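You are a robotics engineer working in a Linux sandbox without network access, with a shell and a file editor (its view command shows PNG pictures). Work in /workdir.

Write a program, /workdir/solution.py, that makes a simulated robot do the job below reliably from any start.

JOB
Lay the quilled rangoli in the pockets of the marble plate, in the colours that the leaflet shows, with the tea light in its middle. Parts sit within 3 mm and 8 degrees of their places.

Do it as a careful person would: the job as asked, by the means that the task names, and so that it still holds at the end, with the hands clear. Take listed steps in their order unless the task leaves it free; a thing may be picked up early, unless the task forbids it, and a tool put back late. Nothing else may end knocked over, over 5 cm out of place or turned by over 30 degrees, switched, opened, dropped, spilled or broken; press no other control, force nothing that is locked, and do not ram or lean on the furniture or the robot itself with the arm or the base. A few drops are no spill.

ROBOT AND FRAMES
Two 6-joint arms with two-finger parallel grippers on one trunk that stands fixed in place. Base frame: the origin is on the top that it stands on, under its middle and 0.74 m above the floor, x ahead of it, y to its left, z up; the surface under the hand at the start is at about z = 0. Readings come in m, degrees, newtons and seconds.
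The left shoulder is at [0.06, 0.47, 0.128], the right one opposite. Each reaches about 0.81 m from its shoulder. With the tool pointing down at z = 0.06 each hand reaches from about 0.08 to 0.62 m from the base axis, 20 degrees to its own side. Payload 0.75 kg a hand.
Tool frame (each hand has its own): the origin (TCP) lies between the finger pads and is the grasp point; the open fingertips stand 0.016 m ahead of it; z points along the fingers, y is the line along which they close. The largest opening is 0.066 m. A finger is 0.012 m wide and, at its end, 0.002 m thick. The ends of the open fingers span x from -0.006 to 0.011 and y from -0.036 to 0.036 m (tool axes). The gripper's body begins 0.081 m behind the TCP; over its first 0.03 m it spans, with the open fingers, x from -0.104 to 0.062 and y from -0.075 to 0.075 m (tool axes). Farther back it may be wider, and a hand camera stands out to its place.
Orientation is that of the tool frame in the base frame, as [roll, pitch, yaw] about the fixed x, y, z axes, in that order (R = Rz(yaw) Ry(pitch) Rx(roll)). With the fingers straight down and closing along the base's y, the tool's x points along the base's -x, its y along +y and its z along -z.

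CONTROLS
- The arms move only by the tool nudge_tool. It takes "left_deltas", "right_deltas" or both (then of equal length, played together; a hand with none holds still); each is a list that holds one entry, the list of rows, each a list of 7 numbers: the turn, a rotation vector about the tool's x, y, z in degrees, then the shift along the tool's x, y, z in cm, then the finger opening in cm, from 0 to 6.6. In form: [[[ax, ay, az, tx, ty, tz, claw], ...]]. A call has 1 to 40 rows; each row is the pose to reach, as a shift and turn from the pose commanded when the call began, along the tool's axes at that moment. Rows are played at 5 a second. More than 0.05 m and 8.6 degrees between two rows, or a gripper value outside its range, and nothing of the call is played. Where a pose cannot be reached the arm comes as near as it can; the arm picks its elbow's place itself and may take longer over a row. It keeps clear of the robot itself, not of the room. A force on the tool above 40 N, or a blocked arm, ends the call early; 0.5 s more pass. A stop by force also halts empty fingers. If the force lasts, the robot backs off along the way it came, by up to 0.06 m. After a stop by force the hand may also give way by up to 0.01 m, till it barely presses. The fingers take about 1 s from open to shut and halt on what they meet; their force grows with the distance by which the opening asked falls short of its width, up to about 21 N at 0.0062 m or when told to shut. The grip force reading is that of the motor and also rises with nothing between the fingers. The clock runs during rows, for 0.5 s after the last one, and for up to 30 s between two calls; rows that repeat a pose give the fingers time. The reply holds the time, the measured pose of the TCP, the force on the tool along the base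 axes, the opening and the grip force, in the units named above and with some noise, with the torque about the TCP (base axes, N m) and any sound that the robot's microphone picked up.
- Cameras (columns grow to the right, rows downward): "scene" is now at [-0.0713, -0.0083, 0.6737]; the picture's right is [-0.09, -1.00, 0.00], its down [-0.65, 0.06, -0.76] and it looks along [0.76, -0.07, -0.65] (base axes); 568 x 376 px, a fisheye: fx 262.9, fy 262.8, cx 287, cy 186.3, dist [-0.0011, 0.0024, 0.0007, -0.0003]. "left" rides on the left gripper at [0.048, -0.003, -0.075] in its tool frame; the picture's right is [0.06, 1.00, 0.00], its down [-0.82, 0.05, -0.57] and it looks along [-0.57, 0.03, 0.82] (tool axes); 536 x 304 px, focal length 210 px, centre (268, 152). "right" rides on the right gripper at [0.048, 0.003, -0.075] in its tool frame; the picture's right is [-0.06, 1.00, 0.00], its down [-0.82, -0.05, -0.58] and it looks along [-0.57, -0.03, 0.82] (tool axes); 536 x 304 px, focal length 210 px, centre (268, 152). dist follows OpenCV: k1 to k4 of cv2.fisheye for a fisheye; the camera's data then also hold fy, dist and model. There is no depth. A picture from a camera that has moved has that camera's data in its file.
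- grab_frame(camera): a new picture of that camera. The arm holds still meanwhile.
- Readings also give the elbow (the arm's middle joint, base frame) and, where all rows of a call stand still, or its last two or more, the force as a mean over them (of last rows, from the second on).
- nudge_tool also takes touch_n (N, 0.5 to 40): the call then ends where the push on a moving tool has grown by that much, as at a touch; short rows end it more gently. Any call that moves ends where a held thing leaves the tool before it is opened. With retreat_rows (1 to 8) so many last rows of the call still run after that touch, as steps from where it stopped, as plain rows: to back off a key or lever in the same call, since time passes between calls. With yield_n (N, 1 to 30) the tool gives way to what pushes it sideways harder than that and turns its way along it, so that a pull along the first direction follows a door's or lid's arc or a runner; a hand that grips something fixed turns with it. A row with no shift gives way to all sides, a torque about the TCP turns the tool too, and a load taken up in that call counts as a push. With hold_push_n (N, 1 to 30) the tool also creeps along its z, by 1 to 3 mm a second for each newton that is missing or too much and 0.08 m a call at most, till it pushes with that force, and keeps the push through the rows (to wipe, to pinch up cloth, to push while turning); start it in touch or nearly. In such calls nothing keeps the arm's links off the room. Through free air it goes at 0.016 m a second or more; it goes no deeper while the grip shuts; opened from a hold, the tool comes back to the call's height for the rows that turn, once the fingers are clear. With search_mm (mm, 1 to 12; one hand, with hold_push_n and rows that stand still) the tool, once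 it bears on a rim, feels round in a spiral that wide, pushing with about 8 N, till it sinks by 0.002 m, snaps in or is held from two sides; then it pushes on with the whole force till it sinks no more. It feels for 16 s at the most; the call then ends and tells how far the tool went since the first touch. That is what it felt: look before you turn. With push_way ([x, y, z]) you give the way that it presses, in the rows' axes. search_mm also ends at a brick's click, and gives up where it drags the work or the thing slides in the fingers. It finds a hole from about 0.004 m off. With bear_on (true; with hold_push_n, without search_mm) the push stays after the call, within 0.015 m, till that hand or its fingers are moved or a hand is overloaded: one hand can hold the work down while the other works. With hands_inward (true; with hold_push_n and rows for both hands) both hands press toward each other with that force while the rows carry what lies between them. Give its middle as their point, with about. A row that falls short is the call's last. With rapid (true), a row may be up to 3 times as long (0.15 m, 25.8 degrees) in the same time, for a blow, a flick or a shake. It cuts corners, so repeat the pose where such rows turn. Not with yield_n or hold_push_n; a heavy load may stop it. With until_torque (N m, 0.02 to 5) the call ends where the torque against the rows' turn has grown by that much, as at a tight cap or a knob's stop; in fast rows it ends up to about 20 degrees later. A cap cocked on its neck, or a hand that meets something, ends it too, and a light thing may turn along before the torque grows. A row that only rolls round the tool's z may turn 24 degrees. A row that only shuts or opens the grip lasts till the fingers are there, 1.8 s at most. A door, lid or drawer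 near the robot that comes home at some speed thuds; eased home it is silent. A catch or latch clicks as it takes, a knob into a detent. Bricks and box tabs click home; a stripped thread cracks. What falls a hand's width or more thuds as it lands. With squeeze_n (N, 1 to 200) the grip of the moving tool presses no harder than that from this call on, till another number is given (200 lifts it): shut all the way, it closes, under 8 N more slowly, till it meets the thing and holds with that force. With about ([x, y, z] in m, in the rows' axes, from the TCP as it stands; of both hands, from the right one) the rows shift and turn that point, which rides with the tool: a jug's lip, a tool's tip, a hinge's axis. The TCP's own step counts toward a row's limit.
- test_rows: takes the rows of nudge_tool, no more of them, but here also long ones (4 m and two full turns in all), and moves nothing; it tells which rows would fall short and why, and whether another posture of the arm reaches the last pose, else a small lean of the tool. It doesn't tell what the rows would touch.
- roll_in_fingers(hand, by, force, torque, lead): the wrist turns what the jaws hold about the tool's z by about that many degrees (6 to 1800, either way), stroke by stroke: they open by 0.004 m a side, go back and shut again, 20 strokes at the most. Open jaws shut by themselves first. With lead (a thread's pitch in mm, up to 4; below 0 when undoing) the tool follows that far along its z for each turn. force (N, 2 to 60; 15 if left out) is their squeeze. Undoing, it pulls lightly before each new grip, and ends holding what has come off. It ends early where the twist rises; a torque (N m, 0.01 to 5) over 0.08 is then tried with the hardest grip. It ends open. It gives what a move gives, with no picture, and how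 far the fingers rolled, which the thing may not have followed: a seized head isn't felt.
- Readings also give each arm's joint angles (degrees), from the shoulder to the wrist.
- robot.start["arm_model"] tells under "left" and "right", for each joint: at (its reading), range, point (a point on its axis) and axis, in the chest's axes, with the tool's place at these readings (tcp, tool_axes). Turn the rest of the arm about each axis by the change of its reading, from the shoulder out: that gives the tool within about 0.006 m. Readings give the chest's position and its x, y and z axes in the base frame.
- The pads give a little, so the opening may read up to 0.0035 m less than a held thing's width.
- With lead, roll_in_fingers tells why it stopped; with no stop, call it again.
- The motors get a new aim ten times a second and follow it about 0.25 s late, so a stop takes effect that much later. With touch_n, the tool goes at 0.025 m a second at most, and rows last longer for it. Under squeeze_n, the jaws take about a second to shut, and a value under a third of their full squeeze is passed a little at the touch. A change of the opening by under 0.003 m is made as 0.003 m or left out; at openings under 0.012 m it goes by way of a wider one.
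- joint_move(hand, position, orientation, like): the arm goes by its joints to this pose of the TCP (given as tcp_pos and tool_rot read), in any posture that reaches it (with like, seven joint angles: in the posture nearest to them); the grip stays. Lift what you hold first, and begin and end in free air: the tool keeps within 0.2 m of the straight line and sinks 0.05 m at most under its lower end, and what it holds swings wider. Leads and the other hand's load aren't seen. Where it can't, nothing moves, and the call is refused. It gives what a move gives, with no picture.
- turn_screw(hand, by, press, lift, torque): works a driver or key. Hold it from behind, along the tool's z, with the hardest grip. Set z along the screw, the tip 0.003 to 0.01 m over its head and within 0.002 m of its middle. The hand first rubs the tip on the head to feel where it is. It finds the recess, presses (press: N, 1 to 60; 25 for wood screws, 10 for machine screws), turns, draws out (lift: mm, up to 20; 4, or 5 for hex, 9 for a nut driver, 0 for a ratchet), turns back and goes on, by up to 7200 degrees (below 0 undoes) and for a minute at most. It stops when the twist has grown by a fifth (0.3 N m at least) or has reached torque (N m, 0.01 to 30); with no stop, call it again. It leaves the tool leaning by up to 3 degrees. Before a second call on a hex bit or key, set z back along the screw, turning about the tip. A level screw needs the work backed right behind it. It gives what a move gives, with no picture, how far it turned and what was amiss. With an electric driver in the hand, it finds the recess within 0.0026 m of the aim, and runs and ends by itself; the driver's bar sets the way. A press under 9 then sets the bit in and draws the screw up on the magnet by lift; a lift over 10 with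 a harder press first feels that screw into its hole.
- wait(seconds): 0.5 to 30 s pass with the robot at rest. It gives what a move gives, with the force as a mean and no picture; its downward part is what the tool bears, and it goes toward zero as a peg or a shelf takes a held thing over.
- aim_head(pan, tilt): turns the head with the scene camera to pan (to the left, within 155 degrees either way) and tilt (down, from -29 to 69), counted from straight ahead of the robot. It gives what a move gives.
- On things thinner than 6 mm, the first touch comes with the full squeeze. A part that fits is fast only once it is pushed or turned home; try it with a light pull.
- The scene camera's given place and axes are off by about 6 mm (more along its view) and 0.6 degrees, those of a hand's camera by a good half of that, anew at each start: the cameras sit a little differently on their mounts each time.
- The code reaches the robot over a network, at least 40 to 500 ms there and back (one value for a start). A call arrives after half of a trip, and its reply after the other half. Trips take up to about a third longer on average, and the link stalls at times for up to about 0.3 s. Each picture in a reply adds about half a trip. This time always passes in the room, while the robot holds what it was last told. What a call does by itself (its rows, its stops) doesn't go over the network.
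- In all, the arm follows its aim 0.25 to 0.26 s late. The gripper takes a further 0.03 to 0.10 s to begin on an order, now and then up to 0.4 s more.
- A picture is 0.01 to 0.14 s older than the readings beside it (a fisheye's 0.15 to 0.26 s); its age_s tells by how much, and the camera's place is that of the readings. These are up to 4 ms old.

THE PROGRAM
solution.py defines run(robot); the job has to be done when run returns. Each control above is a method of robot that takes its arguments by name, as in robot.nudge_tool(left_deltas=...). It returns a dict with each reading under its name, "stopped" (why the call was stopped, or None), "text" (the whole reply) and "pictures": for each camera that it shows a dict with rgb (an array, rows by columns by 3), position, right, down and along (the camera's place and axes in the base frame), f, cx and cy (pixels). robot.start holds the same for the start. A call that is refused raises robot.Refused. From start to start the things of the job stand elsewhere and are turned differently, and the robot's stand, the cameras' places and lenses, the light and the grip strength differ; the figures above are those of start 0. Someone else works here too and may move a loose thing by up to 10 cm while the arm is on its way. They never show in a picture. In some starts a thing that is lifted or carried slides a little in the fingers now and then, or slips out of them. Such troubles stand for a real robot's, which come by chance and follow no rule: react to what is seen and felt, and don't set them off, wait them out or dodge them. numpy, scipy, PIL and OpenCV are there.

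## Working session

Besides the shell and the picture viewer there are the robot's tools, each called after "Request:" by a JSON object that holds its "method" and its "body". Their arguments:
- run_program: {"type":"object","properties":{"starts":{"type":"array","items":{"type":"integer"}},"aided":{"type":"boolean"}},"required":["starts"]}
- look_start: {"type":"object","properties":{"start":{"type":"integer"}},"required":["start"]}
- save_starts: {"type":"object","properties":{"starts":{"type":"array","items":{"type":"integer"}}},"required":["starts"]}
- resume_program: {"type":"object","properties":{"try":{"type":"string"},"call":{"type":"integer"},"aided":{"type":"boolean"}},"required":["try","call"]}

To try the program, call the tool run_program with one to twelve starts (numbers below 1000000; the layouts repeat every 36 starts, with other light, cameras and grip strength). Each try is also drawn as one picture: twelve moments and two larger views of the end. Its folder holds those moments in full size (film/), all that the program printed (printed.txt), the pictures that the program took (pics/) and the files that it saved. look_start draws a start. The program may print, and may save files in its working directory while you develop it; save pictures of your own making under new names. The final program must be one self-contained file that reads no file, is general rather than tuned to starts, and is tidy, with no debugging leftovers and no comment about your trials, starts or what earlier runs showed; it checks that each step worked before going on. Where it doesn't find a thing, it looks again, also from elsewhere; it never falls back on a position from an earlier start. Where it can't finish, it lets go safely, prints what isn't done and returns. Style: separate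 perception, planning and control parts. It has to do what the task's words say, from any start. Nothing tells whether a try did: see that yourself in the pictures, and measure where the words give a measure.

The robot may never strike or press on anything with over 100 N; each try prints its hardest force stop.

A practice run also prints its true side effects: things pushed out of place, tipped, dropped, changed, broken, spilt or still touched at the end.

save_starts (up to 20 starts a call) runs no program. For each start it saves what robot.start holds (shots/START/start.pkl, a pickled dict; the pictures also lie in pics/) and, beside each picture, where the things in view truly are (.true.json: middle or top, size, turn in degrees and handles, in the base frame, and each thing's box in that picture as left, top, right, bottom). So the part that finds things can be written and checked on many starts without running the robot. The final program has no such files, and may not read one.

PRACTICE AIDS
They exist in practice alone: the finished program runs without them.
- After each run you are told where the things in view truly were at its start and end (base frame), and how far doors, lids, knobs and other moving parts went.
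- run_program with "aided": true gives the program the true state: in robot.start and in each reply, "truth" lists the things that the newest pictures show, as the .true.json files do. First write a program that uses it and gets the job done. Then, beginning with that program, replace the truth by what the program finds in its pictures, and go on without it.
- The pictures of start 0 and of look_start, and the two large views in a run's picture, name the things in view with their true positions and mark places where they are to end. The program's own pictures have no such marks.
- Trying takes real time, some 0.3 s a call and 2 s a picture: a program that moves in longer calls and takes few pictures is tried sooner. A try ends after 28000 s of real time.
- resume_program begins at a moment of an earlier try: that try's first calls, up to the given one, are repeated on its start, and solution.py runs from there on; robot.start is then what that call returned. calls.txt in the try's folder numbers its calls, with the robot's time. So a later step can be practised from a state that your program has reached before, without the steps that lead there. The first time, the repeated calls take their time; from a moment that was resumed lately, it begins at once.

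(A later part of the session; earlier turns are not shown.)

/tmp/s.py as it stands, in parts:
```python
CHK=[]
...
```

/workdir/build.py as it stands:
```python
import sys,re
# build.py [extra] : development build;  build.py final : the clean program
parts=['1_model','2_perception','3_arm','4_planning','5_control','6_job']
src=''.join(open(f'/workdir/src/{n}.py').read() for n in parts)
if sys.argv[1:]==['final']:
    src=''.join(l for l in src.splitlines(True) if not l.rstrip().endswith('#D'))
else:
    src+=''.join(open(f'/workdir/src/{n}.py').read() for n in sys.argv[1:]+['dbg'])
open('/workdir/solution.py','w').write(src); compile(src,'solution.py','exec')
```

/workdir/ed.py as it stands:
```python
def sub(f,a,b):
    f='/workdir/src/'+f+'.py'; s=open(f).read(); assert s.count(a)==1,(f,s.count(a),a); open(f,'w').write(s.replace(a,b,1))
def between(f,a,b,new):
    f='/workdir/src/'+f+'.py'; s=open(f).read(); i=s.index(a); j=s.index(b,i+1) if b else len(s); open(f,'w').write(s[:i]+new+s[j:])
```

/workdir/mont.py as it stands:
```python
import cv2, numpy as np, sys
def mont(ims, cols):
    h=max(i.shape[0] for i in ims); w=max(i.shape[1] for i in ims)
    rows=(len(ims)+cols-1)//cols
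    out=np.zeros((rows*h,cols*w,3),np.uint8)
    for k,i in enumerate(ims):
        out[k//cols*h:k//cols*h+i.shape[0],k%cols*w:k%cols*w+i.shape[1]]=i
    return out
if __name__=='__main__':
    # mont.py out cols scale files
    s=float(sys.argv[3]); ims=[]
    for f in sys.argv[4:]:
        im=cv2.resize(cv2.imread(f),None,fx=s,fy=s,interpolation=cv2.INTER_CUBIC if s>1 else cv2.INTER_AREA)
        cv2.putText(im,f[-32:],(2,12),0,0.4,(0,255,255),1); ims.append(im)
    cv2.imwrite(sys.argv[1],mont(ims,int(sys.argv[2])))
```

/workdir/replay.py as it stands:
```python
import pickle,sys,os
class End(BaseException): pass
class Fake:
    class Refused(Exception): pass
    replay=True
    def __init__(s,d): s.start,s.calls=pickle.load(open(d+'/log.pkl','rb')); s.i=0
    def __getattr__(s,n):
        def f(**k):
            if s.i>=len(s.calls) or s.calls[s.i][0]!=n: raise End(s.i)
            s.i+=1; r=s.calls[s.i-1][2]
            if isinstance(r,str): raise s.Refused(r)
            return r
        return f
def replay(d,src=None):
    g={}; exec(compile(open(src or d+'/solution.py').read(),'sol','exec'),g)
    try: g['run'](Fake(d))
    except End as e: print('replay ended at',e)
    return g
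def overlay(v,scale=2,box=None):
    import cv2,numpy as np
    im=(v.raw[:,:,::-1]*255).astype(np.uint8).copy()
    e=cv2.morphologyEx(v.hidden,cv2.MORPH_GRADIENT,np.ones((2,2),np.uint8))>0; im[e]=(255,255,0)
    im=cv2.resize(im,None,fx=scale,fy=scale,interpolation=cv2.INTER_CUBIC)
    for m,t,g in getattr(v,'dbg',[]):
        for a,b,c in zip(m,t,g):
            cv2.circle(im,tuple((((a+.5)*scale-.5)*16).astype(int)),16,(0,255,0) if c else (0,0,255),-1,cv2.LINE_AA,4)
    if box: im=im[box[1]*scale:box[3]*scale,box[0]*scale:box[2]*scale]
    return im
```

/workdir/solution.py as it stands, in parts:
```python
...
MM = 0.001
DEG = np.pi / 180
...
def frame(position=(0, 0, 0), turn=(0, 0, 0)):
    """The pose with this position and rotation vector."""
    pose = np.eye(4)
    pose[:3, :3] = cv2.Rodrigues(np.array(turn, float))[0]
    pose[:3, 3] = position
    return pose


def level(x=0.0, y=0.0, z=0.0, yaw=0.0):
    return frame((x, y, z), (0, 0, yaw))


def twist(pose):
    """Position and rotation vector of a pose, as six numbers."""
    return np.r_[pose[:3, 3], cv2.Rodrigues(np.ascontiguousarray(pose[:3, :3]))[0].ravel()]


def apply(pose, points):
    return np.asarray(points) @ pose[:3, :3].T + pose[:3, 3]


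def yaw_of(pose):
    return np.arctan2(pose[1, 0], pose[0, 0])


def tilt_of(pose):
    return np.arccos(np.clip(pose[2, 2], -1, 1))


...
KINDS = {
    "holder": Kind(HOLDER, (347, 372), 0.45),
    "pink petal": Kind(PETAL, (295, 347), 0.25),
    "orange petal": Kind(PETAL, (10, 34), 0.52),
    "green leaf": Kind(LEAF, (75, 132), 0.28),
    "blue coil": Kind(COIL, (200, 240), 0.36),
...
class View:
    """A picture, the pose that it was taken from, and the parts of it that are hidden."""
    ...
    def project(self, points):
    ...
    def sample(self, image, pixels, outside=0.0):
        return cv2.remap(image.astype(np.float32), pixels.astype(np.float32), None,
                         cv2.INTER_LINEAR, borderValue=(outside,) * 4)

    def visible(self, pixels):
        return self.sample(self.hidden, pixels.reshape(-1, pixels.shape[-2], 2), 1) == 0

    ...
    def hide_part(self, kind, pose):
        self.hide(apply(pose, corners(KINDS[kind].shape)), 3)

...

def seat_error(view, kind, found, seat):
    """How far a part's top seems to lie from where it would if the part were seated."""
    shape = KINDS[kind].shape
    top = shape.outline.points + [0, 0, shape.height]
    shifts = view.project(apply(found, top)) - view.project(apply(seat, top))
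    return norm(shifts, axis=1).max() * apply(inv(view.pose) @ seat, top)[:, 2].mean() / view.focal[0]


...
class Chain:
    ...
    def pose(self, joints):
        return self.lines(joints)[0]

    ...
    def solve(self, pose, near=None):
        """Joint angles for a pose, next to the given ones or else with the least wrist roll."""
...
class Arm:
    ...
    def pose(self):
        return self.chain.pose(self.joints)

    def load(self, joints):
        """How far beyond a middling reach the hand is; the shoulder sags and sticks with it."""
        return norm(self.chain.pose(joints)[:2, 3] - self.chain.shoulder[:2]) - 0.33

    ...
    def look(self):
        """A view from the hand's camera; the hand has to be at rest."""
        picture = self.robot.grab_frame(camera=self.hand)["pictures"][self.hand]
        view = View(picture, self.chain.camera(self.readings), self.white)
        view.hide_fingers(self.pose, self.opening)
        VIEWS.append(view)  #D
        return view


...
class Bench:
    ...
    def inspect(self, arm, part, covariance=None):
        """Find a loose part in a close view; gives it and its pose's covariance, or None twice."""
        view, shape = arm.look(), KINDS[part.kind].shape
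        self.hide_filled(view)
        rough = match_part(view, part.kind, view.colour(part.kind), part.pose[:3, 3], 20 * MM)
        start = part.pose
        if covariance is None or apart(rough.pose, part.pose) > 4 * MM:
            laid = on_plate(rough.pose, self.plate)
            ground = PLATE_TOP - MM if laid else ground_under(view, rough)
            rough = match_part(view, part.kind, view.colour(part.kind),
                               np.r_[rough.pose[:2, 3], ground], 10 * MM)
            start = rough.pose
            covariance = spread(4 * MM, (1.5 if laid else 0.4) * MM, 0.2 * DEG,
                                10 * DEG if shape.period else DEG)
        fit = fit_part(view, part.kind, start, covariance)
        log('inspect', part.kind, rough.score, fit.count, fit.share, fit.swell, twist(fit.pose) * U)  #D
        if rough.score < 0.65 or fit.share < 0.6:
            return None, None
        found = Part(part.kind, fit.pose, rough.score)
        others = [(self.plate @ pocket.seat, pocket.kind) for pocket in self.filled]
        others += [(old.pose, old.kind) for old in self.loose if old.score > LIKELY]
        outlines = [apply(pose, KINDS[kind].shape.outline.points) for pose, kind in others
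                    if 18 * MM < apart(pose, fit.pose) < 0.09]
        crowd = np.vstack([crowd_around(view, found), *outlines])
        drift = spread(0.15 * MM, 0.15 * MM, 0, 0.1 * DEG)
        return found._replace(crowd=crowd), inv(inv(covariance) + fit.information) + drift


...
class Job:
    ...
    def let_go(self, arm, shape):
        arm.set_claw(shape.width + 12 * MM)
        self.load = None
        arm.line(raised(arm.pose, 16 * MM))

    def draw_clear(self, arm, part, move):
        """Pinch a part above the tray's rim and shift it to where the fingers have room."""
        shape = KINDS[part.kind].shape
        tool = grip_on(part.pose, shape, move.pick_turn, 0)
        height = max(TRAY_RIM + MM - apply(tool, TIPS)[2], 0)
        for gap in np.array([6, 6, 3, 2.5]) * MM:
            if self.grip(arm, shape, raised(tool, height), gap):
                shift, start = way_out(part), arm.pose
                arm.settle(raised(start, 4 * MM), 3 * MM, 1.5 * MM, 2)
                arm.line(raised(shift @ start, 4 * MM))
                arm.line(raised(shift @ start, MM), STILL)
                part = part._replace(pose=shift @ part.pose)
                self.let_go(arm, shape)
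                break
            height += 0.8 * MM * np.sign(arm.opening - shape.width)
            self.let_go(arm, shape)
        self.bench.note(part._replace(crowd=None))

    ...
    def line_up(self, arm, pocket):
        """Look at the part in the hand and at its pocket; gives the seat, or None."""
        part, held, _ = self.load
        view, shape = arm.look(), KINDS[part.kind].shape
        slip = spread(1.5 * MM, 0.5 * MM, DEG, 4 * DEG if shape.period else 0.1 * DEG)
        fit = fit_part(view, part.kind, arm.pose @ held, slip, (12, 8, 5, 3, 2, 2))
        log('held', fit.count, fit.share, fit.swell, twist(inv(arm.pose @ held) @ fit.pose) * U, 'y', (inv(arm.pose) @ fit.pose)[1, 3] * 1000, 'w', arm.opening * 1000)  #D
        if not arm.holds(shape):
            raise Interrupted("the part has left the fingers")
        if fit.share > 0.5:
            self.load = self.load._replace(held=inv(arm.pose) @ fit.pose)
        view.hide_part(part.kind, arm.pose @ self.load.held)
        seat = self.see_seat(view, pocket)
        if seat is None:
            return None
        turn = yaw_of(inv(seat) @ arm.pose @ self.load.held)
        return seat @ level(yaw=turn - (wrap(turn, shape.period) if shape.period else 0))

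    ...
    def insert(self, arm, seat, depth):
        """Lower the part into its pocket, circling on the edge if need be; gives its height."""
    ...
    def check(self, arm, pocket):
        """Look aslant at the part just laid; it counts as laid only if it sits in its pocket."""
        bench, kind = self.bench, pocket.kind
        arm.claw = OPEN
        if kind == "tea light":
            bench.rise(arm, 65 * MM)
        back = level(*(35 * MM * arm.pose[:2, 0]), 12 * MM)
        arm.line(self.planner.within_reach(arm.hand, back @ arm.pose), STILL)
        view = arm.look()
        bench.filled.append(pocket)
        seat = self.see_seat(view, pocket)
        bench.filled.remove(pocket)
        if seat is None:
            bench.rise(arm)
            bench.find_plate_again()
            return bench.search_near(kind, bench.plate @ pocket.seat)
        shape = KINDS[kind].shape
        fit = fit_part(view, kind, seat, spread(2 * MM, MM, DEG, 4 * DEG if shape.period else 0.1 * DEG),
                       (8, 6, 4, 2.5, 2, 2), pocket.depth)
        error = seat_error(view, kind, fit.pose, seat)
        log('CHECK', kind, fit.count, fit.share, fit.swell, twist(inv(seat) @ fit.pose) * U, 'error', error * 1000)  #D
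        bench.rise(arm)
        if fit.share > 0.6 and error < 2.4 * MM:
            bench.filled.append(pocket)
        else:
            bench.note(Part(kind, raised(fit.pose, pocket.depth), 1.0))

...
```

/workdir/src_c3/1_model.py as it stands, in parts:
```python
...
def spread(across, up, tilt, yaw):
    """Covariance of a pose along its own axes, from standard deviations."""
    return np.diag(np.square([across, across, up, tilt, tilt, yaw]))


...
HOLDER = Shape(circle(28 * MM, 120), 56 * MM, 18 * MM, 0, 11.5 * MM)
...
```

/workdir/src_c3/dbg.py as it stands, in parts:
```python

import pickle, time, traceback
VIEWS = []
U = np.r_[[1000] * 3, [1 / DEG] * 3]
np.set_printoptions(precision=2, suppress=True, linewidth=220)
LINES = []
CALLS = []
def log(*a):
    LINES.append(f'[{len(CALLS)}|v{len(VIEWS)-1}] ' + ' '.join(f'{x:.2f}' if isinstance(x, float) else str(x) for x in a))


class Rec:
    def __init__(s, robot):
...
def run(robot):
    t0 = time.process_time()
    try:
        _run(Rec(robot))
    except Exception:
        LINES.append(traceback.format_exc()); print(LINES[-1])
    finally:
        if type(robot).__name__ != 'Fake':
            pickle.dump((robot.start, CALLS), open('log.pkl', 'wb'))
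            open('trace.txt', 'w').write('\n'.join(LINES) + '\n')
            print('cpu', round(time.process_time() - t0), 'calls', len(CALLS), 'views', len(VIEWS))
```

```bash
cd /workdir && python3 - <<'EOF'
s=open('src/dbg.py').read()
s=s.replace("VIEWS = []\n","""class _Views(list):
    keep = False
    def append(s, v): list.append(s, v if s.keep else None)
VIEWS = _Views()
""")
s=s.replace("for x in a))\n","for x in a))\n    if not VIEWS.keep: open('trace.txt', 'a').write(LINES[-1] + '\\n')\n")
s=s.replace("    t0 = time.process_time()\n","    t0 = time.process_time()\n    VIEWS.keep = type(robot).__name__ == 'Fake'\n")
s=s.replace("'views', len(VIEWS))","'views', len(VIEWS), 'MB', resource.getrusage(0).ru_maxrss // 1024)").replace("import pickle, time,","import resource, pickle, time,")
open('src/dbg.py','w').write(s)
EOF
cat > t24.py <<'EOF'
from replay import *
import numpy as np, pickle, sys
for r in sys.argv[1:]:
    d='runs/'+r
    src=open(d+'/solution.py').read()
    src=src.replace("VIEWS.append(view)  #D","VIEWS.append(None)")
    src=src.replace("        error = seat_error(view, kind, fit.pose, seat)\n","        error = seat_error(view, kind, fit.pose, seat)\n        keep('check',view,arm,kind,seat)\n")
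    src=src.replace("        if rough.score < 0.65 or","        keep('inspect',view,arm,part.kind,fit.pose)\n        if rough.score < 0.65 or")
    src=src.replace("        view.hide_part(part.kind, arm.pose @ self.load.held)\n","        keep('held',view,arm,part.kind,arm.pose@self.load.held,arm.pose@held)\n        view.hide_part(part.kind, arm.pose @ self.load.held)\n")
    src=src.replace("        self.let_go(arm, shape)\n        self.check(","        CHK.append(dict(tag='release',pose=arm.pose@self.load.held))\n        self.let_go(arm, shape)\n        self.check(")
    src="CHK=[]\ndef keep(tag,v,arm,kind,pose,prior=None): CHK.append(dict(tag=tag,n=len(VIEWS)-1,raw=(v.raw*255).round().astype('uint8'),cam=v.pose,hidden=v.hidden.copy(),white=arm.white,f=v.focal[0],c=v.centre,kind=kind,pose=pose,prior=prior,tool=arm.pose,hand=arm.hand,truth=CALLS[-1][2].get('truth')))\n"+src
    open(f'/tmp/s{r}.py','w').write(src)
    g=replay(d,f'/tmp/s{r}.py')
    pickle.dump(g['CHK'],open(f'v/chk_{r}.pkl','wb'))
EOF
(python3 t24.py 013_start21 014_start3 014_start16 > /tmp/a.txt 2>&1 &) ; (python3 t24.py 014_start4 014_start5 > /tmp/b.txt 2>&1 &)
python3 - <<'EOF'
import cv2,glob,sys
sys.path.insert(0,'/workdir')
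from mont import mont
fs=sorted(glob.glob('/workdir/runs/014_start5/pics/*.png'))[3:]
print(len(fs))
cv2.imwrite('/workdir/v/a.png',mont([cv2.imread(fs[i]) for i in (27,28,29)],3))
EOF
sed -n '/v25\] ==/,/v30\] ==/p' runs/014_start5/trace.txt | cut -c1-200
```

```text
185
[61|v25] == holder [ 447.78 -296.82    2.  ] pocket 0 right 0.03 0.00 
[63|v26] inspect holder 0.95 119 0.99 0.89 [ 446.53 -298.47    4.05   -0.     -0.15    0.  ]
[63|v26] room inf
[65|v27] inspect holder 0.95 112 0.93 0.76 [ 446.54 -298.67    4.15    0.08   -0.32    0.  ]
[65|v27] room inf
[66|v27]     settle [-0.08 -0.61 -1.43]
[67|v27]     settle [0.44 0.68 1.18]
[68|v27]     settle [ 0.43  0.38 -0.32]
[69|v27] grip 55.50 [-0.63 -0.11  1.12  0.1   0.09  0.2 ]
[71|v27] STOPPED stopped in row 10 (right hand): the held thing left the tool; the commanded pose is now the measured one
[71|v27] INTERRUPTED stopped in row 10 (right hand): the held thing left the tool; the commanded pose is now the measured one 37.80 [ 366.86 -132.61   92.9 ]
[76|v28] looked (np.float64(0.40685730077720716), np.float64(-0.1326134916824826)) holder 0.88@0.390,-0.187
[76|v28] == holder [ 389.98 -187.04    2.  ] pocket 0 right 0.01 0.00 
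[78|v29] inspect holder 0.86 57 0.47 0.68 [ 390.22 -184.94    4.      0.06   -0.07   -0.  ]
[80|v30] looked (np.float64(0.4299793297741045), np.float64(-0.1870372652396136)) holder 0.85@0.390,-0.187
[80|v30] == holder [ 390.5  -186.62    2.  ] pocket 0 right 0.01 0.00 
```

View /workdir/v/a.png

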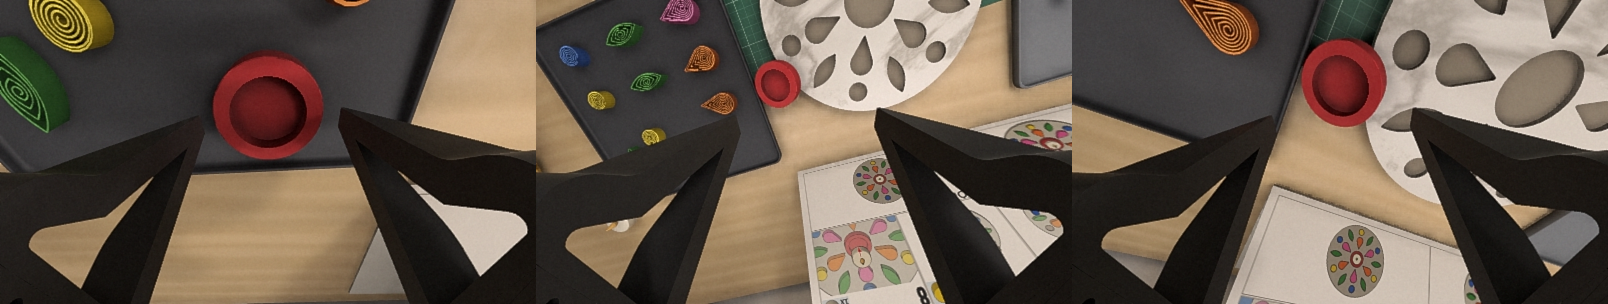

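```bash
cd /workdir && python3 - <<'EOF'
from ed import *
sub('2_perception','''def seat_error(''','''def grain(view):
    """The fine pattern of a picture, at an even contrast."""
    value = view.raw.max(2)
    fine = cv2.GaussianBlur(value, (0, 0), 0.6) - cv2.GaussianBlur(value, (0, 0), 1.8)
    return fine / np.sqrt(cv2.GaussianBlur(fine ** 2, (0, 0), 3) + 1e-5)


# The pattern on a part's top: points in the part's frame, and the picture's grain at them.
Face = namedtuple("Face", "points shades")


def face_of(view, kind, pose):
    shape = KINDS[kind].shape
    edge, normals = shape.outline
    x, y = np.meshgrid(*[np.arange(-32, 32, 0.5) * MM] * 2)
    points = np.c_[x.ravel(), y.ravel(), np.full(x.size, shape.height)]
    points = points[(points @ normals.T - (edge * normals).sum(1)).max(1) < -0.8 * MM]
    pixels = view.project(apply(pose, points))
    seen = view.visible(pixels)[0]
    return Face(points[seen], view.sample(grain(view), pixels[None, seen])[0])


def fit_face(view, face, start):
    """A part's pose, tilt included, from the pattern on its top, and how well that matched."""
    image = np.where(view.hidden, 0, grain(view))
    middle = frame(face.points.mean(0))

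    def pixels(pose):
        return view.project(apply(pose, face.points))

    def moved(pose, step):
        return pose @ middle @ frame(step[:3], step[3:]) @ inv(middle)

    def likeness(shades):
        return shades @ face.shades / (norm(shades, axis=-1) * norm(face.shades) + 1e-9)

    def shifted(pose):
        shifts = np.mgrid[-9:10, -9:10].reshape(2, -1).T
        scores = likeness(view.sample(image, pixels(pose) + shifts[:, None]))
        depth = apply(inv(view.pose) @ pose, middle[:3, 3])[2]
        return scores.max(), frame(view.pose[:3, :2] @ shifts[scores.argmax()] * depth / view.focal[0]) @ pose

    def refined(pose):
        units = np.r_[[0.1 * MM] * 3, [0.3 * DEG] * 3]
        for _ in range(12):
            shades = view.sample(image, np.array([pixels(moved(pose, step)) for step in
                                                  [0 * units, *np.diag(units), *np.diag(-units)]]))
            slopes = (shades[1:7] - shades[7:]) / 2
            pull = slopes @ (face.shades - shades[0]) * (1 + 0)
            pose = moved(pose, units * np.linalg.solve(slopes @ slopes.T + 0.3 * np.eye(6), 1.5 * pull))
        return pose, likeness(view.sample(image, pixels(pose)[None])[0])

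    tilts = np.array([0, 7, -7, 15, -15]) * DEG
    guesses = [shifted(moved(start, [0, 0, 0, a, b, 0])) for a in tilts for b in tilts]
    guesses.sort(key=lambda guess: -guess[0])
    return max((refined(pose) for _, pose in guesses[:3]), key=lambda fit: fit[1])


def seat_error(''')
EOF
python3 build.py; cat > t28.py <<'EOF'
import pickle,cv2,numpy as np,sys,time
exec(open('solution.py').read()); VIEWS.keep=True
def mk(e):
    v=View(dict(rgb=e['raw'],f=e['f'],cx=e['c'][0]+.5,cy=e['c'][1]+.5),e['cam'],e['white']); v.hidden=e['hidden']; return v
def tru(e):
    T=[t for t in e['truth'] or [] if 'plate' not in t['name'] and norm(np.array(t['centre'][:2])-e['pose'][:2,3])<0.024]
    return (T[0]['tilt'],round(T[0]['foot_top_z'][1]*1000)) if T else None
for r in sys.argv[1:]:
    D=pickle.load(open(f'v/chk_{r}.pkl','rb')); print(r)
    for e in D:
        if e['tag']=='inspect':
            if e['pose'][2,3]<0.008: ref=e
        elif e['tag']=='release': rel=e['pose']
        elif e['kind']==ref['kind']:
            face=face_of(mk(ref),e['kind'],ref['pose']); v=mk(e); t0=time.time()
            if e['tag']=='held':
                p,s=fit_face(v,face,e['prior'])
                line=f"{e['n']} {e['kind'][:8]:8} {e['hand'][0]} {s:.2f} {twist(inv(e['pose'])@p)*U} y {(inv(e['tool'])@p)[1,3]*1e3:.2f}/{(inv(e['tool'])@e['pose'])[1,3]*1e3:.2f}"
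            else:
                seat=e['pose']; seat=seat@level(yaw=yaw_of(inv(seat)@rel))
                p,s=fit_face(v,face,seat); d=inv(seat)@p
                print(line,f"| {s:.2f}",(twist(d)*U).round(1),f'tilt {tilt_of(d)/DEG:.1f}',tru(e))
print(time.time()-t0)
EOF
sleep 200; cat /tmp/a.txt /tmp/b.txt; ls v
```

```text
missing: []
The rangoli is laid.
The rangoli is laid.
The rangoli is laid.
Not laid: holder, tea light
a.png
b.png
c.png
chk_013_start21.pkl
chk_014_start16.pkl
chk_014_start3.pkl
chk_014_start4.pkl
chk_014_start5.pkl
views011.pkl
```

```bash
cd /workdir && python3 t28.py 013_start21 014_start4
```

```text
013_start21
26 holder   r 0.46 [-0.16 -0.12 -0.38  0.02  2.    0.69] y -0.82/-0.70 | 0.48 [ 1.8 -1.3 -0.8 -4.3 -0.4 -3.7] tilt 4.3 None
30 pink pet l 0.89 [ 0.14 -0.22 -0.52  0.34  0.04 -0.51] y 0.22/-0.01 | 0.87 [-0.  -0.  -1.4  0.1 -0.4 -1.2] tilt 0.4 (0, 24)
34 pink pet r 0.82 [ 1.26 -0.13 -1.35 -0.08 -0.59  0.03] y -0.60/-0.48 | 0.79 [ 2.   0.3  2.7  1.  -7.5 -0.2] tilt 7.5 (7, 29)
41 pink pet l 0.85 [-0.59 -0.39 -0.98  0.23 -0.05 -1.3 ] y 0.36/-0.04 | 0.90 [ 0.8 -0.3  1.4  0.  -6.1 -1.4] tilt 6.1 (6, 28)
45 orange p r 0.83 [ 1.08 -0.42 -0.21 -0.11 -1.05 -0.67] y -0.71/-0.31 | 0.74 [-1.5  1.5  2.  10.   5.5 -1.3] tilt 11.4 None
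49 orange p r 0.87 [-1.13  0.11 -1.12  0.05  0.9  -0.12] y -0.82/-0.74 | 0.79 [-0.1 -0.7 -0.3 -0.1 -0.6 -0. ] tilt 0.6 (0, 24)
54 orange p l 0.88 [ 1.6   0.1  -1.16 -0.18 -1.68 -0.38] y -0.19/-0.29 | 0.82 [ 0.  -0.  -0.9 -1.  -0.2  1.1] tilt 1.0 (0, 24)
58 green le l 0.85 [-0.9   0.07 -0.71 -0.11  0.21  0.96] y -0.12/-0.03 | 0.90 [-2.2  0.8  1.3 12.5  6.  -3. ] tilt 13.8 (14, 31)
62 green le l 0.77 [ 0.14  0.78  1.02  3.05  5.11 -0.11] y -0.74/0.03 | 0.92 [ 0.1  0.2 -1.7 -0.1 -0.1  0.7] tilt 0.1 (0, 24)
66 green le l 0.83 [-1.6  -0.15 -0.67 -1.35  1.49  0.11] y 0.26/0.12 | 0.87 [ 2.8  0.9  1.1  6.4 -7.9  1.2] tilt 10.2 (11, 32)
70 green le l 0.83 [ 1.34 -0.63  4.68 -6.34 -3.11  2.75] y 0.61/-0.03 | 0.89 [ 2.6  0.8  0.7 11.2 -6.2  2.8] tilt 12.8 (13, 31)
74 green le l 0.51 [  3.3   -4.2    4.74 -18.01 -12.65   4.75] y 4.86/0.30 | 0.89 [ 2.6 -0.1  1.5  1.  -8.2  2.3] tilt 8.3 (9, 31)
78 green le l 0.87 [ 0.64  0.12  2.35 -0.04 -7.16  0.08] y 0.12/0.26 | 0.89 [-0.3  0.6 -1.2  0.9  0.2 -1. ] tilt 1.0 (0, 24)
82 green le l 0.85 [-0.41  0.25 -0.09  1.16 -0.37 -0.27] y -0.20/0.04 | 0.94 [-2.5  0.5  0.6  7.4  6.7 -0.5] tilt 9.9 (10, 30)
86 green le r 0.83 [-2.09  0.62 -1.56  1.63  2.05 -0.19] y -1.28/-0.71 | 0.86 [ 0.9  1.3  1.4 10.5 -6.   1.2] tilt 12.1 None
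90 green le r 0.74 [ 2.77 -0.84 -1.89 -2.91 -2.67 -0.21] y -1.38/-0.60 | 0.82 [-0.4 -0.7 -0.8 -1.  -0.3 -2. ] tilt 1.1 (0, 24)
94 green le r 0.81 [ 2.42 -0.   -1.37  0.84 -1.85  0.27] y -0.59/-0.56 | 0.83 [-0.4  0.3 -0.2 -1.3 -0.1  0.5] tilt 1.3 (0, 24)
98 blue coi l 0.87 [ 0.52 -0.09 -0.09 -0.5   0.25 -0.9 ] y 0.17/-0.01 | 0.84 [  1.5  -1.7   1.7 -12.7  -8.5  -3. ] tilt 15.3 (16, 31)
102 blue coi l 0.74 [ 0.18 -0.18 -0.16 -0.15  0.85  0.65] y 0.05/0.11 | 0.64 [ 0.2  0.4 -0.9 -0.4 -0.1  0.2] tilt 0.4 (0, 24)
126 blue coi r 0.71 [ 0.57 -0.48 -0.03 -1.18  0.21 -0.26] y -1.18/-0.70 | 0.42 [-2.8 -1.7  2.7 -9.3 16.7 -1.9] tilt 19.1 (18, 31)
130 yellow c l 0.89 [ 0.45 -0.28 -0.33 -0.54  0.61 -1.03] y 0.18/-0.08 | 0.87 [  4.9  -1.5   2.8  -6.1 -22.2   0.7] tilt 23.1 (23, 33)
139 yellow c l 0.78 [  2.49  -1.23   2.58 -18.61  -8.98  -0.16] y 1.79/-0.65 | 0.75 [ 0.7  1.2  1.1 -0.   0.3 -4.2] tilt 0.3 (0, 24)
143 yellow c r 0.84 [ 0.19 -0.22  0.35  0.6   0.32  1.74] y -0.80/-0.59 | 0.70 [ 0.5  0.8  1.  10.5 -1.2 -2.4] tilt 10.6 None
147 yellow c r 0.75 [ 0.59  0.02 -0.19 -1.04 -0.03  2.77] y -0.87/-0.89 | 0.76 [  3.1   0.9   1.8   7.6 -15.9   0.7] tilt 17.6 (18, 31)
151 tea ligh r 0.25 [ -0.75  -5.91   0.96 -16.73   2.21   0.58] y -6.81/-0.89 | 0.25 [-1.8  9.4  2.  20.8  7.7 -1.3] tilt 22.2 None
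014_start4
28 holder   r 0.42 [ 1.59 -0.16 -0.84  0.47 -2.27  0.64] y 0.84/1.02 | 0.41 [ 2.   0.1 -2.   2.  -3.7  0.7] tilt 4.2 None
32 pink pet l 0.85 [-0.87 -0.07 -1.28  0.37  0.29 -0.35] y -0.05/-0.14 | 0.75 [-0.4  0.  -1.4 -0.2 -0.   0.9] tilt 0.2 (0, 24)
36 pink pet r 0.85 [ 1.35 -0.02 -1.53 -0.67 -0.64  0.9 ] y 0.57/0.58 | 0.81 [ 0.6  0.1 -1.3 -0.3 -0.1 -0.3] tilt 0.3 (0, 24)
43 pink pet r 0.83 [-0.56 -0.18 -0.84 -0.02  0.28 -0.5 ] y 0.95/0.77 | 0.79 [ 0.  -0.3 -1.1 -0.4 -0.  -0.5] tilt 0.4 (0, 24)
47 orange p r 0.83 [ 1.95 -0.34 -1.15 -0.63 -1.83 -0.02] y 0.41/0.78 | 0.78 [ 0.9 -0.2  2.5  0.1 -6.2 -0.1] tilt 6.2 (6, 28)
51 orange p r 0.85 [ 1.72 -0.75 -1.51 -0.24 -1.62 -0.34] y 0.62/1.34 | 0.79 [ 0.1 -0.1 -0.  -0.9 -0.3 -0.2] tilt 1.0 None
55 orange p r 0.89 [-1.41 -0.22 -1.25 -0.58  1.01 -0.72] y 0.99/0.77 | 0.74 [ 0.5  0.3 -0.5 -0.  -0.2 -0.7] tilt 0.2 (0, 24)
59 green le l 0.84 [-1.74 -0.06 -0.94 -0.55  1.27  0.86] y -0.12/-0.13 | 0.88 [-0.3 -0.4 -0.4  0.   0.2 -0.1] tilt 0.2 (0, 24)
63 green le l 0.84 [-2.74  1.14 -1.27  4.97  3.43  0.17] y -1.04/0.08 | 0.87 [-0.2  0.8 -0.2  1.2 -0.   1.5] tilt 1.2 (0, 24)
67 green le r 0.82 [ 1.72 -0.21 -0.73 -0.1  -0.73  0.34] y 0.53/0.75 | 0.88 [ 0.2 -0.3 -0.9 -1.3  0.1 -0.1] tilt 1.3 (0, 24)
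76 green le r 0.77 [-2.79  0.37 -1.06 -0.27  2.96 -0.03] y 0.67/1.05 | 0.78 [-0.5  0.9  0.3  0.6  1.   0.8] tilt 1.2 None
80 green le r 0.75 [ 0.78  0.2  -0.39  1.4   0.38  1.55] y 0.92/0.74 | 0.86 [ 0.7  0.7 -1.5  1.1  0.7  0.8] tilt 1.3 (0, 24)
87 green le r 0.86 [ 1.24 -0.1  -0.32 -0.13 -0.45  0.55] y 0.68/0.79 | 0.85 [-0.5 -0.3 -1.1 -0.3  0.9  0.1] tilt 1.0 (0, 24)
91 blue coi l 0.82 [ 0.41 -0.26  0.1   0.19  0.06 -0.99] y 0.11/-0.11 | 0.64 [ 0.1  0.5 -0.5  1.4 -0.3  0.6] tilt 1.4 (0, 24)
95 blue coi r 0.72 [ 1.44 -0.16 -0.86 -0.48 -1.73 -0.62] y 0.43/0.59 | 0.67 [ 1.  -0.1 -1.3 -0.1 -0.7 -2.4] tilt 0.7 (0, 24)
102 blue coi r 0.75 [ 0.06  1.1  -0.15  1.34 -0.8  -1.15] y 0.62/0.68 | 0.65 [ 0.5 -0.6 -0.2  0.1 -1.7  2. ] tilt 1.7 (0, 24)
106 yellow c l 0.79 [ 0.69  0.22  0.21 -0.4  -0.87 -0.37] y 0.16/-0.37 | 0.80 [  2.5  -0.5   2.2  -4.9 -16.3  -2.8] tilt 17.0 (17, 31)
111 yellow c r 0.82 [ 0.79 -0.02 -0.37 -0.54 -0.51 -0.41] y 0.79/0.80 | 0.67 [-0.6 -0.4  0.1  0.6  1.  -1.1] tilt 1.1 (0, 24)
115 yellow c r 0.87 [-0.08 -0.77 -0.57 -0.09 -1.02  1.83] y 0.79/0.88 | 0.80 [-0.8  0.6  0.5  0.3  0.3 -0.5] tilt 0.4 None
119 tea ligh r 0.26 [ -2.54  -5.95  -0.72 -15.9   10.07   0.79] y -5.48/0.95 | 0.41 [ 1.6 -0.9 -0.8  1.8  0.1 -8.6] tilt 1.8 None
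1.9593219757080078
```

```bash
cd /workdir && (python3 t24.py 012_start0 > /tmp/a.txt 2>&1 &) ; python3 t24.py 012_start2; sleep 15; cat > t29.py <<'EOF'
s=open('t28.py').read().split('for r in sys.argv')[0]; exec(s)
import collections
for r in sys.argv[1:]:
    D=pickle.load(open(f'v/chk_{r}.pkl','rb')); print(r); A=collections.defaultdict(list)
    for e in D:
        if e['tag']=='inspect':
            ref=e
        elif e['tag']=='held' and e['kind']==ref['kind'] and e['kind'] not in('holder','tea light') and ref['pose'][2,3]<.008:
            face=face_of(mk(ref),e['kind'],ref['pose']); v=mk(e)
            p,s=fit_face(v,face,e['prior'])
            def top(q):
                c=apply(inv(e['tool']),apply(q,[0,0,.015])); c0=apply(inv(e['tool']),apply(e['prior'],[0,0,.015])); return (c-c0)*1e3
            print(e['n'],e['kind'][:8].ljust(8),e['hand'][0],f'{s:.2f}','tex',top(p),f"tilt {tilt_of(inv(e['prior'])@p)/DEG:.1f} yaw {yaw_of(inv(e['prior'])@p)/DEG:.1f}",' sil',top(e['pose']),f"refz {ref['pose'][2,3]*1e3:.1f}")
EOF
python3 t29.py 014_start3 014_start4
```

```text
missing: []
014_start3
32 pink pet l 0.87 tex [-0.04 -0.1   0.76] tilt 0.5 yaw -0.4  sil [ 0.5  -0.21 -0.06] refz -0.2
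36 pink pet l 0.84 tex [-0.4   0.01  0.45] tilt 1.4 yaw -0.2  sil [ 0.2  -0.1  -0.11] refz 3.7
40 pink pet r 0.83 tex [-0.88  0.26  1.2 ] tilt 1.4 yaw 0.1  sil [-0.11 -0.04 -0.04] refz 3.8
44 orange p l 0.84 tex [-1.   -0.31  1.14] tilt 1.9 yaw 0.0  sil [ 0.54 -0.68 -0.06] refz 4.0
48 orange p r 0.88 tex [-0.36  0.25  0.97] tilt 1.7 yaw 0.0  sil [-0.04 -0.55 -0.08] refz 4.1
52 orange p r 0.84 tex [-0.92  0.07  1.01] tilt 3.0 yaw -0.1  sil [ 0.17  0.61 -0.07] refz 4.2
56 green le l 0.80 tex [-0.61 -0.2   0.68] tilt 3.1 yaw -0.1  sil [ 0.83 -0.17 -0.03] refz 3.8
60 green le l 0.83 tex [-1.01 -0.22  0.74] tilt 2.8 yaw -0.3  sil [ 0.32 -0.19  0.04] refz 3.5
65 green le l 0.77 tex [-1.24 -0.25  1.44] tilt 5.1 yaw -0.7  sil [ 0.51 -0.2  -0.08] refz 3.9
69 green le r 0.83 tex [-0.73  0.26  1.32] tilt 2.5 yaw 0.2  sil [ 1.05  0.04 -0.04] refz 3.9
73 green le r 0.78 tex [-1.32  0.12  2.67] tilt 4.9 yaw 0.1  sil [0.9  0.24 0.19] refz 4.3
84 green le l 0.83 tex [-1.29 -0.15  0.78] tilt 1.9 yaw -0.4  sil [ 0.56 -0.07 -0.16] refz 0.1
88 blue coi l 0.78 tex [0.67 0.1  0.12] tilt 0.5 yaw 0.5  sil [ 1.26 -0.09  0.14] refz 3.8
92 blue coi l 0.72 tex [ 0.2  -0.3  -0.48] tilt 21.3 yaw 1.1  sil [ 0.87 -0.09  0.29] refz 0.1
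96 blue coi r 0.71 tex [-0.21  0.11  0.05] tilt 0.3 yaw 2.0  sil [0.48 0.39 0.12] refz 3.9
101 yellow c l 0.82 tex [-0.02  0.03  0.4 ] tilt 0.6 yaw -1.6  sil [ 0.55 -0.57  0.05] refz -0.0
105 yellow c r 0.84 tex [0.07 0.01 0.13] tilt 0.6 yaw -0.7  sil [0.37 0.3  0.01] refz 3.7
109 yellow c r 0.85 tex [-0.13 -0.09  0.9 ] tilt 0.6 yaw -0.1  sil [ 0.58 -0.14 -0.01] refz -0.2
014_start4
32 pink pet l 0.85 tex [-0.24 -0.07  1.25] tilt 0.9 yaw -0.1  sil [ 0.57 -0.25 -0.02] refz -0.1
36 pink pet r 0.85 tex [-0.43  0.63  1.42] tilt 1.3 yaw 1.3  sil [ 0.77  0.47 -0.1 ] refz 4.6
43 pink pet r 0.83 tex [-0.98  0.98  0.74] tilt 0.9 yaw 0.3  sil [-0.49  0.8  -0.1 ] refz 0.0
47 orange p r 0.83 tex [-0.63  0.72  1.06] tilt 2.5 yaw -0.5  sil [ 0.84  0.92 -0.09] refz 4.4
51 orange p r 0.85 tex [-0.63  0.78  1.47] tilt 2.3 yaw 0.7  sil [ 0.7   1.44 -0.03] refz 4.2
55 orange p r 0.89 tex [-0.41  0.9   1.27] tilt 0.8 yaw -0.6  sil [ 0.37  0.84 -0.25] refz 4.0
59 green le l 0.84 tex [-0.7  -0.11  0.9 ] tilt 1.9 yaw 0.1  sil [ 0.72  0.01 -0.02] refz 3.9
63 green le l 0.84 tex [-0.28  0.02  1.22] tilt 6.0 yaw 0.4  sil [ 1.58 -0.16 -0.1 ] refz 3.9
67 green le r 0.82 tex [-0.89  0.7   0.66] tilt 1.6 yaw -0.0  sil [ 0.65  0.9  -0.05] refz 3.7
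76 green le r 0.77 tex [-0.47  0.53  1.28] tilt 3.0 yaw -0.4  sil [1.54 0.97 0.19] refz 3.7
80 green le r 0.75 tex [-0.19  0.77  0.4 ] tilt 0.7 yaw 0.8  sil [0.74 0.95 0.13] refz 4.0
87 green le r 0.86 tex [-0.26  0.87  0.56] tilt 0.9 yaw 0.0  sil [0.81 0.94 0.09] refz -0.2
91 blue coi l 0.82 tex [-0.09  0.05 -0.02] tilt 0.3 yaw -1.0  sil [ 0.39 -0.16  0.09] refz 3.9
95 blue coi r 0.72 tex [-0.44  0.68  0.91] tilt 2.0 yaw -0.6  sil [0.65 0.72 0.19] refz 4.1
102 blue coi r 0.75 tex [-0.35  0.59  0.22] tilt 1.6 yaw -1.2  sil [0.4  0.44 0.08] refz 0.0
106 yellow c l 0.79 tex [ 0.31  0.16 -0.22] tilt 0.8 yaw -0.4  sil [ 0.57 -0.35 -0.05] refz 4.0
111 yellow c r 0.82 tex [-0.09  0.78  0.45] tilt 0.6 yaw -0.4  sil [0.57 0.65 0.08] refz 4.1
115 yellow c r 0.87 tex [0.03 0.77 0.66] tilt 0.1 yaw 1.8  sil [0.78 1.13 0.09] refz 4.0
```

```bash
cd /workdir && python3 - <<'EOF'
from ed import *
between('2_perception','def grain(view):','def seat_error(','''def grain(view):
    """The fine pattern of a picture, at an even contrast."""
    value = view.raw.max(2)
    fine = cv2.GaussianBlur(value, (0, 0), PAR['s1']) - cv2.GaussianBlur(value, (0, 0), PAR['s2'])
    return fine / np.sqrt(cv2.GaussianBlur(fine ** 2, (0, 0), PAR['s3']) + PAR['floor'] ** 2)


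PAR = dict(s1=0.6, s2=1.8, s3=3, floor=0.004, inset=0.8, margin=5, hin=17, hout=-1)
# The pattern on a part's top: points in the part's frame, and the picture's grain at them.
Face = namedtuple("Face", "points shades")


def face_of(view, kind, pose):
    shape = KINDS[kind].shape
    edge, normals = shape.outline
    x, y = np.meshgrid(*[np.arange(-32, 32, 0.5) * MM] * 2)
    points = np.c_[x.ravel(), y.ravel(), np.full(x.size, shape.height)]
    inset = ((edge * normals).sum(1) - points @ normals.T).min(1)
    points = points[(inset > PAR['hout'] * MM) & (inset < (28 - PAR['hin']) * MM) if shape is HOLDER else inset > PAR['inset'] * MM]
    pixels = view.project(apply(pose, points))
    seen = view.visible(pixels)[0]
    return Face(points[seen], view.sample(grain(view), pixels[None, seen])[0])


def fit_face(view, face, start, covariance):
    """A part's pose, tilt included, from the pattern on its top, and how well that matched."""
    image = grain(view)
    hidden = cv2.dilate(view.hidden, np.ones((PAR['margin'],) * 2))
    seen = view.sample(hidden, view.project(apply(start, face.points))[None], 1)[0] == 0
    if seen.sum() < 200:
        return start, 0.0
    points, wanted = face.points[seen], face.shades[seen]
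    middle, prior = frame(points.mean(0)), inv(covariance)

    def pixels(step):
        return view.project(apply(start @ middle @ frame(step[:3], step[3:]) @ inv(middle), points))

    def likeness(shades, wanted):
        return shades @ wanted / (norm(shades, axis=-1) * norm(wanted) + 1e-9)

    def shifted(step):
        shifts = np.mgrid[-10:11, -10:11].reshape(2, -1).T
        scores = likeness(view.sample(image, pixels(step)[::3] + shifts[:, None]), wanted[::3])
        slopes = np.array([(pixels(step + unit) - pixels(step)).mean(0) for unit in np.eye(6)[:2] * MM])
        return scores.max(), step + np.r_[shifts[scores.argmax()] @ inv(slopes) * MM, [0] * 4]

    def refined(step):
        units = np.r_[[0.1 * MM] * 3, [0.3 * DEG] * 3]
        for _ in range(12):
            steps = step + np.vstack([0 * units, np.diag(units), np.diag(-units)])
            shades = view.sample(image, np.array([pixels(near) for near in steps]))
            slopes = (shades[1:7] - shades[7:]) / (2 * units[:, None])
            normal, pull = 0.02 * slopes @ slopes.T, 0.03 * slopes @ (wanted - shades[0])
            step = step + np.linalg.solve(normal + prior, pull - prior @ step)
        return likeness(shades[0], wanted), step

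    tilts = np.array([0, 0.5, -0.5, 1, -1]) * covariance[3, 3] ** 0.5
    guesses = sorted((shifted(np.array([0, 0, 0, a, b, 0])) for a in tilts for b in tilts),
                     key=lambda guess: -guess[0])
    score, step = max((refined(step) for _, step in guesses[:4]), key=lambda fit: fit[0])
    return start @ middle @ frame(step[:3], step[3:]) @ inv(middle), score


''')
EOF
python3 build.py; cat > t30.py <<'EOF'
s=open('t28.py').read().split('for r in sys.argv')[0]; exec(s)
C=[]
for r in ['012_start0','012_start2','013_start21','014_start3','014_start4','014_start5','014_start16']:
    for e in pickle.load(open(f'v/chk_{r}.pkl','rb')):
        if e['tag']=='inspect':
            if e['pose'][2,3]<0.008: ref=e
            flat=e['pose'][2,3]<0.008
        elif e['tag']=='release': rel=e['pose']
        elif e['kind']==ref['kind'] and e['kind']!='tea light' and (flat or e['tag']=='check'):
            start=e['prior'] if e['tag']=='held' else e['pose']@level(yaw=yaw_of(inv(e['pose'])@rel))
            C.append((r,ref,e,start))
LOOSE=spread(4*MM,3*MM,14*DEG,5*DEG)
def ev(sel,verbose=False):
    R={'held':[],'check':[]}
    for r,ref,e,start in sel:
        p,s=fit_face(mk(e),face_of(mk(ref),e['kind'],ref['pose']),start,LOOSE); d=inv(start)@p
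        t=tru(e) if e['tag']=='check' else (0,0)
        if t is None and '012' in r: t=(0,0)
        top=(apply(d,[0,0,.015])-[0,0,.015])*1e3
        if verbose: print(r,e['n'],e['tag'],e['kind'],f'{s:.2f} tilt {tilt_of(d)/DEG:.1f}',twist(d)[3:]/DEG,top,t)
        if t: R[e['tag']].append((abs(tilt_of(d)/DEG-t[0]),s,top[2] if t[0]==0 else np.nan))
    for k,a in R.items():
        a=np.array(a)
        if len(a): print('  ',k,len(a),'tilt err',np.percentile(a[:,0],[50,90,100]),'score',np.percentile(a[:,1],[0,10,50]),'z',np.nanpercentile(a[:,2],[0,10,50,90,100]),end='')
    print()
if __name__=='__main__':
    Q=[c for c in C if c[2]['kind']!='holder']
    t0=time.time(); ev(Q); print(time.time()-t0)
    ev([c for c in C if c[2]['kind']=='holder'],True)
EOF
python3 t30.py
```

```text
   held 128 tilt err [1.01 2.35 6.63] score [0.73 0.81 0.89] z [-1.89 -1.12 -0.52  0.17  2.09]   check 116 tilt err [0.82 1.46 6.7 ] score [0.41 0.66 0.83] z [-2.83 -1.68 -0.86 -0.05  0.94]
202.96301341056824
012_start0 26 held holder 0.47 tilt 3.0 [ 2.49 -1.63 -0.4 ] [ 0.1   0.4  -0.48] (0, 0)
012_start0 27 check holder 0.51 tilt 5.6 [ 3.19  4.66 -1.71] [ 0.34  0.27 -1.62] (0, 0)
012_start2 26 held holder 0.42 tilt 5.0 [-1.63 -4.75 -0.07] [ 0.45  0.16 -1.  ] (0, 0)
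012_start2 27 check holder 0.45 tilt 4.8 [ 4.72  0.74 -1.6 ] [ 0.17  0.99 -0.79] (0, 0)
013_start21 26 held holder 0.48 tilt 5.2 [-1.88 -4.84  0.19] [ 0.69 -0.95 -1.7 ] (0, 0)
013_start21 27 check holder 0.48 tilt 2.5 [1.54 1.98 0.07] [0.67 0.59 0.47] None
014_start3 28 held holder 0.48 tilt 0.9 [ 0.78 -0.43 -0.15] [ 0.13  0.16 -1.44] (0, 0)
014_start3 29 check holder 0.47 tilt 9.1 [-0.52 -9.09 -1.21] [1.48 0.17 1.28] None
014_start4 28 held holder 0.46 tilt 3.4 [-0.57 -3.33  0.24] [ 0.39  0.84 -1.  ] (0, 0)
014_start4 29 check holder 0.43 tilt 6.3 [ 6.3  -0.74 -0.34] [-0.44  0.15  0.1 ] None
014_start16 28 held holder 0.51 tilt 1.8 [ 0.98 -1.54  0.25] [ 0.53 -0.01 -0.64] (0, 0)
014_start16 29 check holder 0.45 tilt 7.4 [ 6.89 -2.66  0.78] [0.53 0.99 0.53] None
   held 6 tilt err [3.18 5.1  5.19] score [0.42 0.44 0.47] z [-1.7  -1.57 -1.   -0.56 -0.48]   check 2 tilt err [5.21 5.56 5.65] score [0.45 0.45 0.48] z [-1.62 -1.54 -1.2  -0.87 -0.79]
```

```bash
cd /workdir && cat > t31.py <<'EOF'
exec(open('t30.py').read().split("if __name__")[0])
import os
half=int(os.environ['H'])
for r,ref,e,start in [c for c in C if c[2]['kind']!='holder'][half::2]:
    p,s=fit_face(mk(e),face_of(mk(ref),e['kind'],ref['pose']),start,LOOSE); d=inv(start)@p
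    t=tru(e) if e['tag']=='check' else (0,0)
    if t is None and '012' in r: t=(0,0)
    top=(apply(d,[0,0,.015])-[0,0,.015])*1e3
    if abs(tilt_of(d)/DEG-(t or [0])[0])>2.3 or s<.6: print(r,e['n'],e['tag'],e['kind'],f'{s:.2f} tilt {tilt_of(d)/DEG:.1f}',twist(d)[3:]/DEG,top,t)
EOF
export OMP_NUM_THREADS=1; (H=0 python3 t31.py > /tmp/a.txt &); H=1 python3 t31.py; sleep 8; cat /tmp/a.txt
```

```text
012_start0 56 check green leaf 0.90 tilt 6.7 [-0.05  6.7   0.36] [-1.39  0.12  0.01] (0, 0)
012_start0 72 check green leaf 0.86 tilt 5.7 [ 1.45 -5.47  0.28] [-0.06 -0.1   0.76] (0, 0)
012_start2 95 check blue coil 0.62 tilt 2.5 [-0.41  2.42 -0.1 ] [-0.08 -0.46 -0.34] (0, 0)
013_start21 46 check orange petal 0.74 tilt 11.0 [ 9.69  5.28 -1.22] [ 0.08 -1.17  1.44] None
013_start21 87 check green leaf 0.86 tilt 11.0 [ 9.37 -5.68  0.92] [-0.96 -1.44  0.59] None
013_start21 127 check blue coil 0.41 tilt 18.9 [-9.21 16.49 -1.63] [1.89 0.64 1.43] (18, 31)
014_start3 52 held orange petal 0.89 tilt 2.4 [ 0.66 -2.35 -0.1 ] [ 0.73  0.07 -0.98] (0, 0)
014_start3 56 held green leaf 0.87 tilt 3.2 [-0.04  3.21 -0.12] [-0.71  0.19 -0.87] (0, 0)
014_start3 60 held green leaf 0.90 tilt 2.9 [-1.34 -2.61 -0.19] [ 0.96 -0.22 -0.71] (0, 0)
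014_start3 65 held green leaf 0.85 tilt 5.3 [ 1.48  5.11 -0.48] [-1.23  0.25 -1.51] (0, 0)
014_start3 73 held green leaf 0.85 tilt 3.2 [ 0.1  -3.2   0.02] [ 0.89  0.11 -1.89] (0, 0)
014_start3 92 held blue coil 0.74 tilt 6.6 [-0.12 -6.62  0.33] [ 0.18 -0.22 -0.14] (0, 0)
014_start4 63 held green leaf 0.88 tilt 5.3 [2.95 4.45 0.18] [-0.3  -0.   -1.28] (0, 0)
014_start4 76 held green leaf 0.84 tilt 2.8 [-0.35  2.83 -0.38] [-0.46 -0.54 -1.25] (0, 0)
014_start5 79 held green leaf 0.87 tilt 5.3 [-0.17  5.31 -0.6 ] [-1.17 -0.02 -1.83] (0, 0)
014_start5 83 held green leaf 0.89 tilt 3.3 [ 0.83  3.19 -0.36] [ 0.19 -0.18 -1.01] (0, 0)
014_start16 54 held orange petal 0.85 tilt 2.9 [ 2.84 -0.58 -0.13] [ 0.4  -0.09  2.09] (0, 0)
014_start16 81 held green leaf 0.88 tilt 2.9 [-1.52  2.42 -0.01] [-0.26 -0.03 -1.13] (0, 0)
012_start0 71 held green leaf 0.80 tilt 3.3 [ 0.59 -3.2  -0.08] [ 0.65  0.06 -1.77] (0, 0)
012_start2 82 held green leaf 0.78 tilt 2.3 [-0.15 -2.31  0.01] [ 0.07  0.1  -1.24] (0, 0)
013_start21 144 check yellow coil 0.70 tilt 10.3 [10.26 -1.34 -0.94] [ 0.29 -1.96  0.49] None
014_start3 110 check yellow coil 0.79 tilt 10.5 [ 6.16 -8.56 -0.42] [-1.98 -1.58  1.88] None
014_start5 108 check blue coil 0.54 tilt 1.8 [ 1.74 -0.29 -2.29] [-0.7  -0.32 -0.96] (0, 24)
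014_start5 124 check yellow coil 0.75 tilt 16.4 [-16.43  -0.72   0.5 ] [0.39 1.64 0.82] None
014_start16 94 check blue coil 0.58 tilt 1.3 [-1.3   0.17  0.86] [-0.1   0.32 -0.05] (0, 24)
014_start16 98 check yellow coil 0.58 tilt 0.8 [-0.83 -0.05  0.4 ] [-0.92 -0.32  0.22] (0, 24)
014_start16 102 check yellow coil 0.57 tilt 2.3 [0.26 2.33 0.23] [-0.77 -0.58 -0.41] None
```

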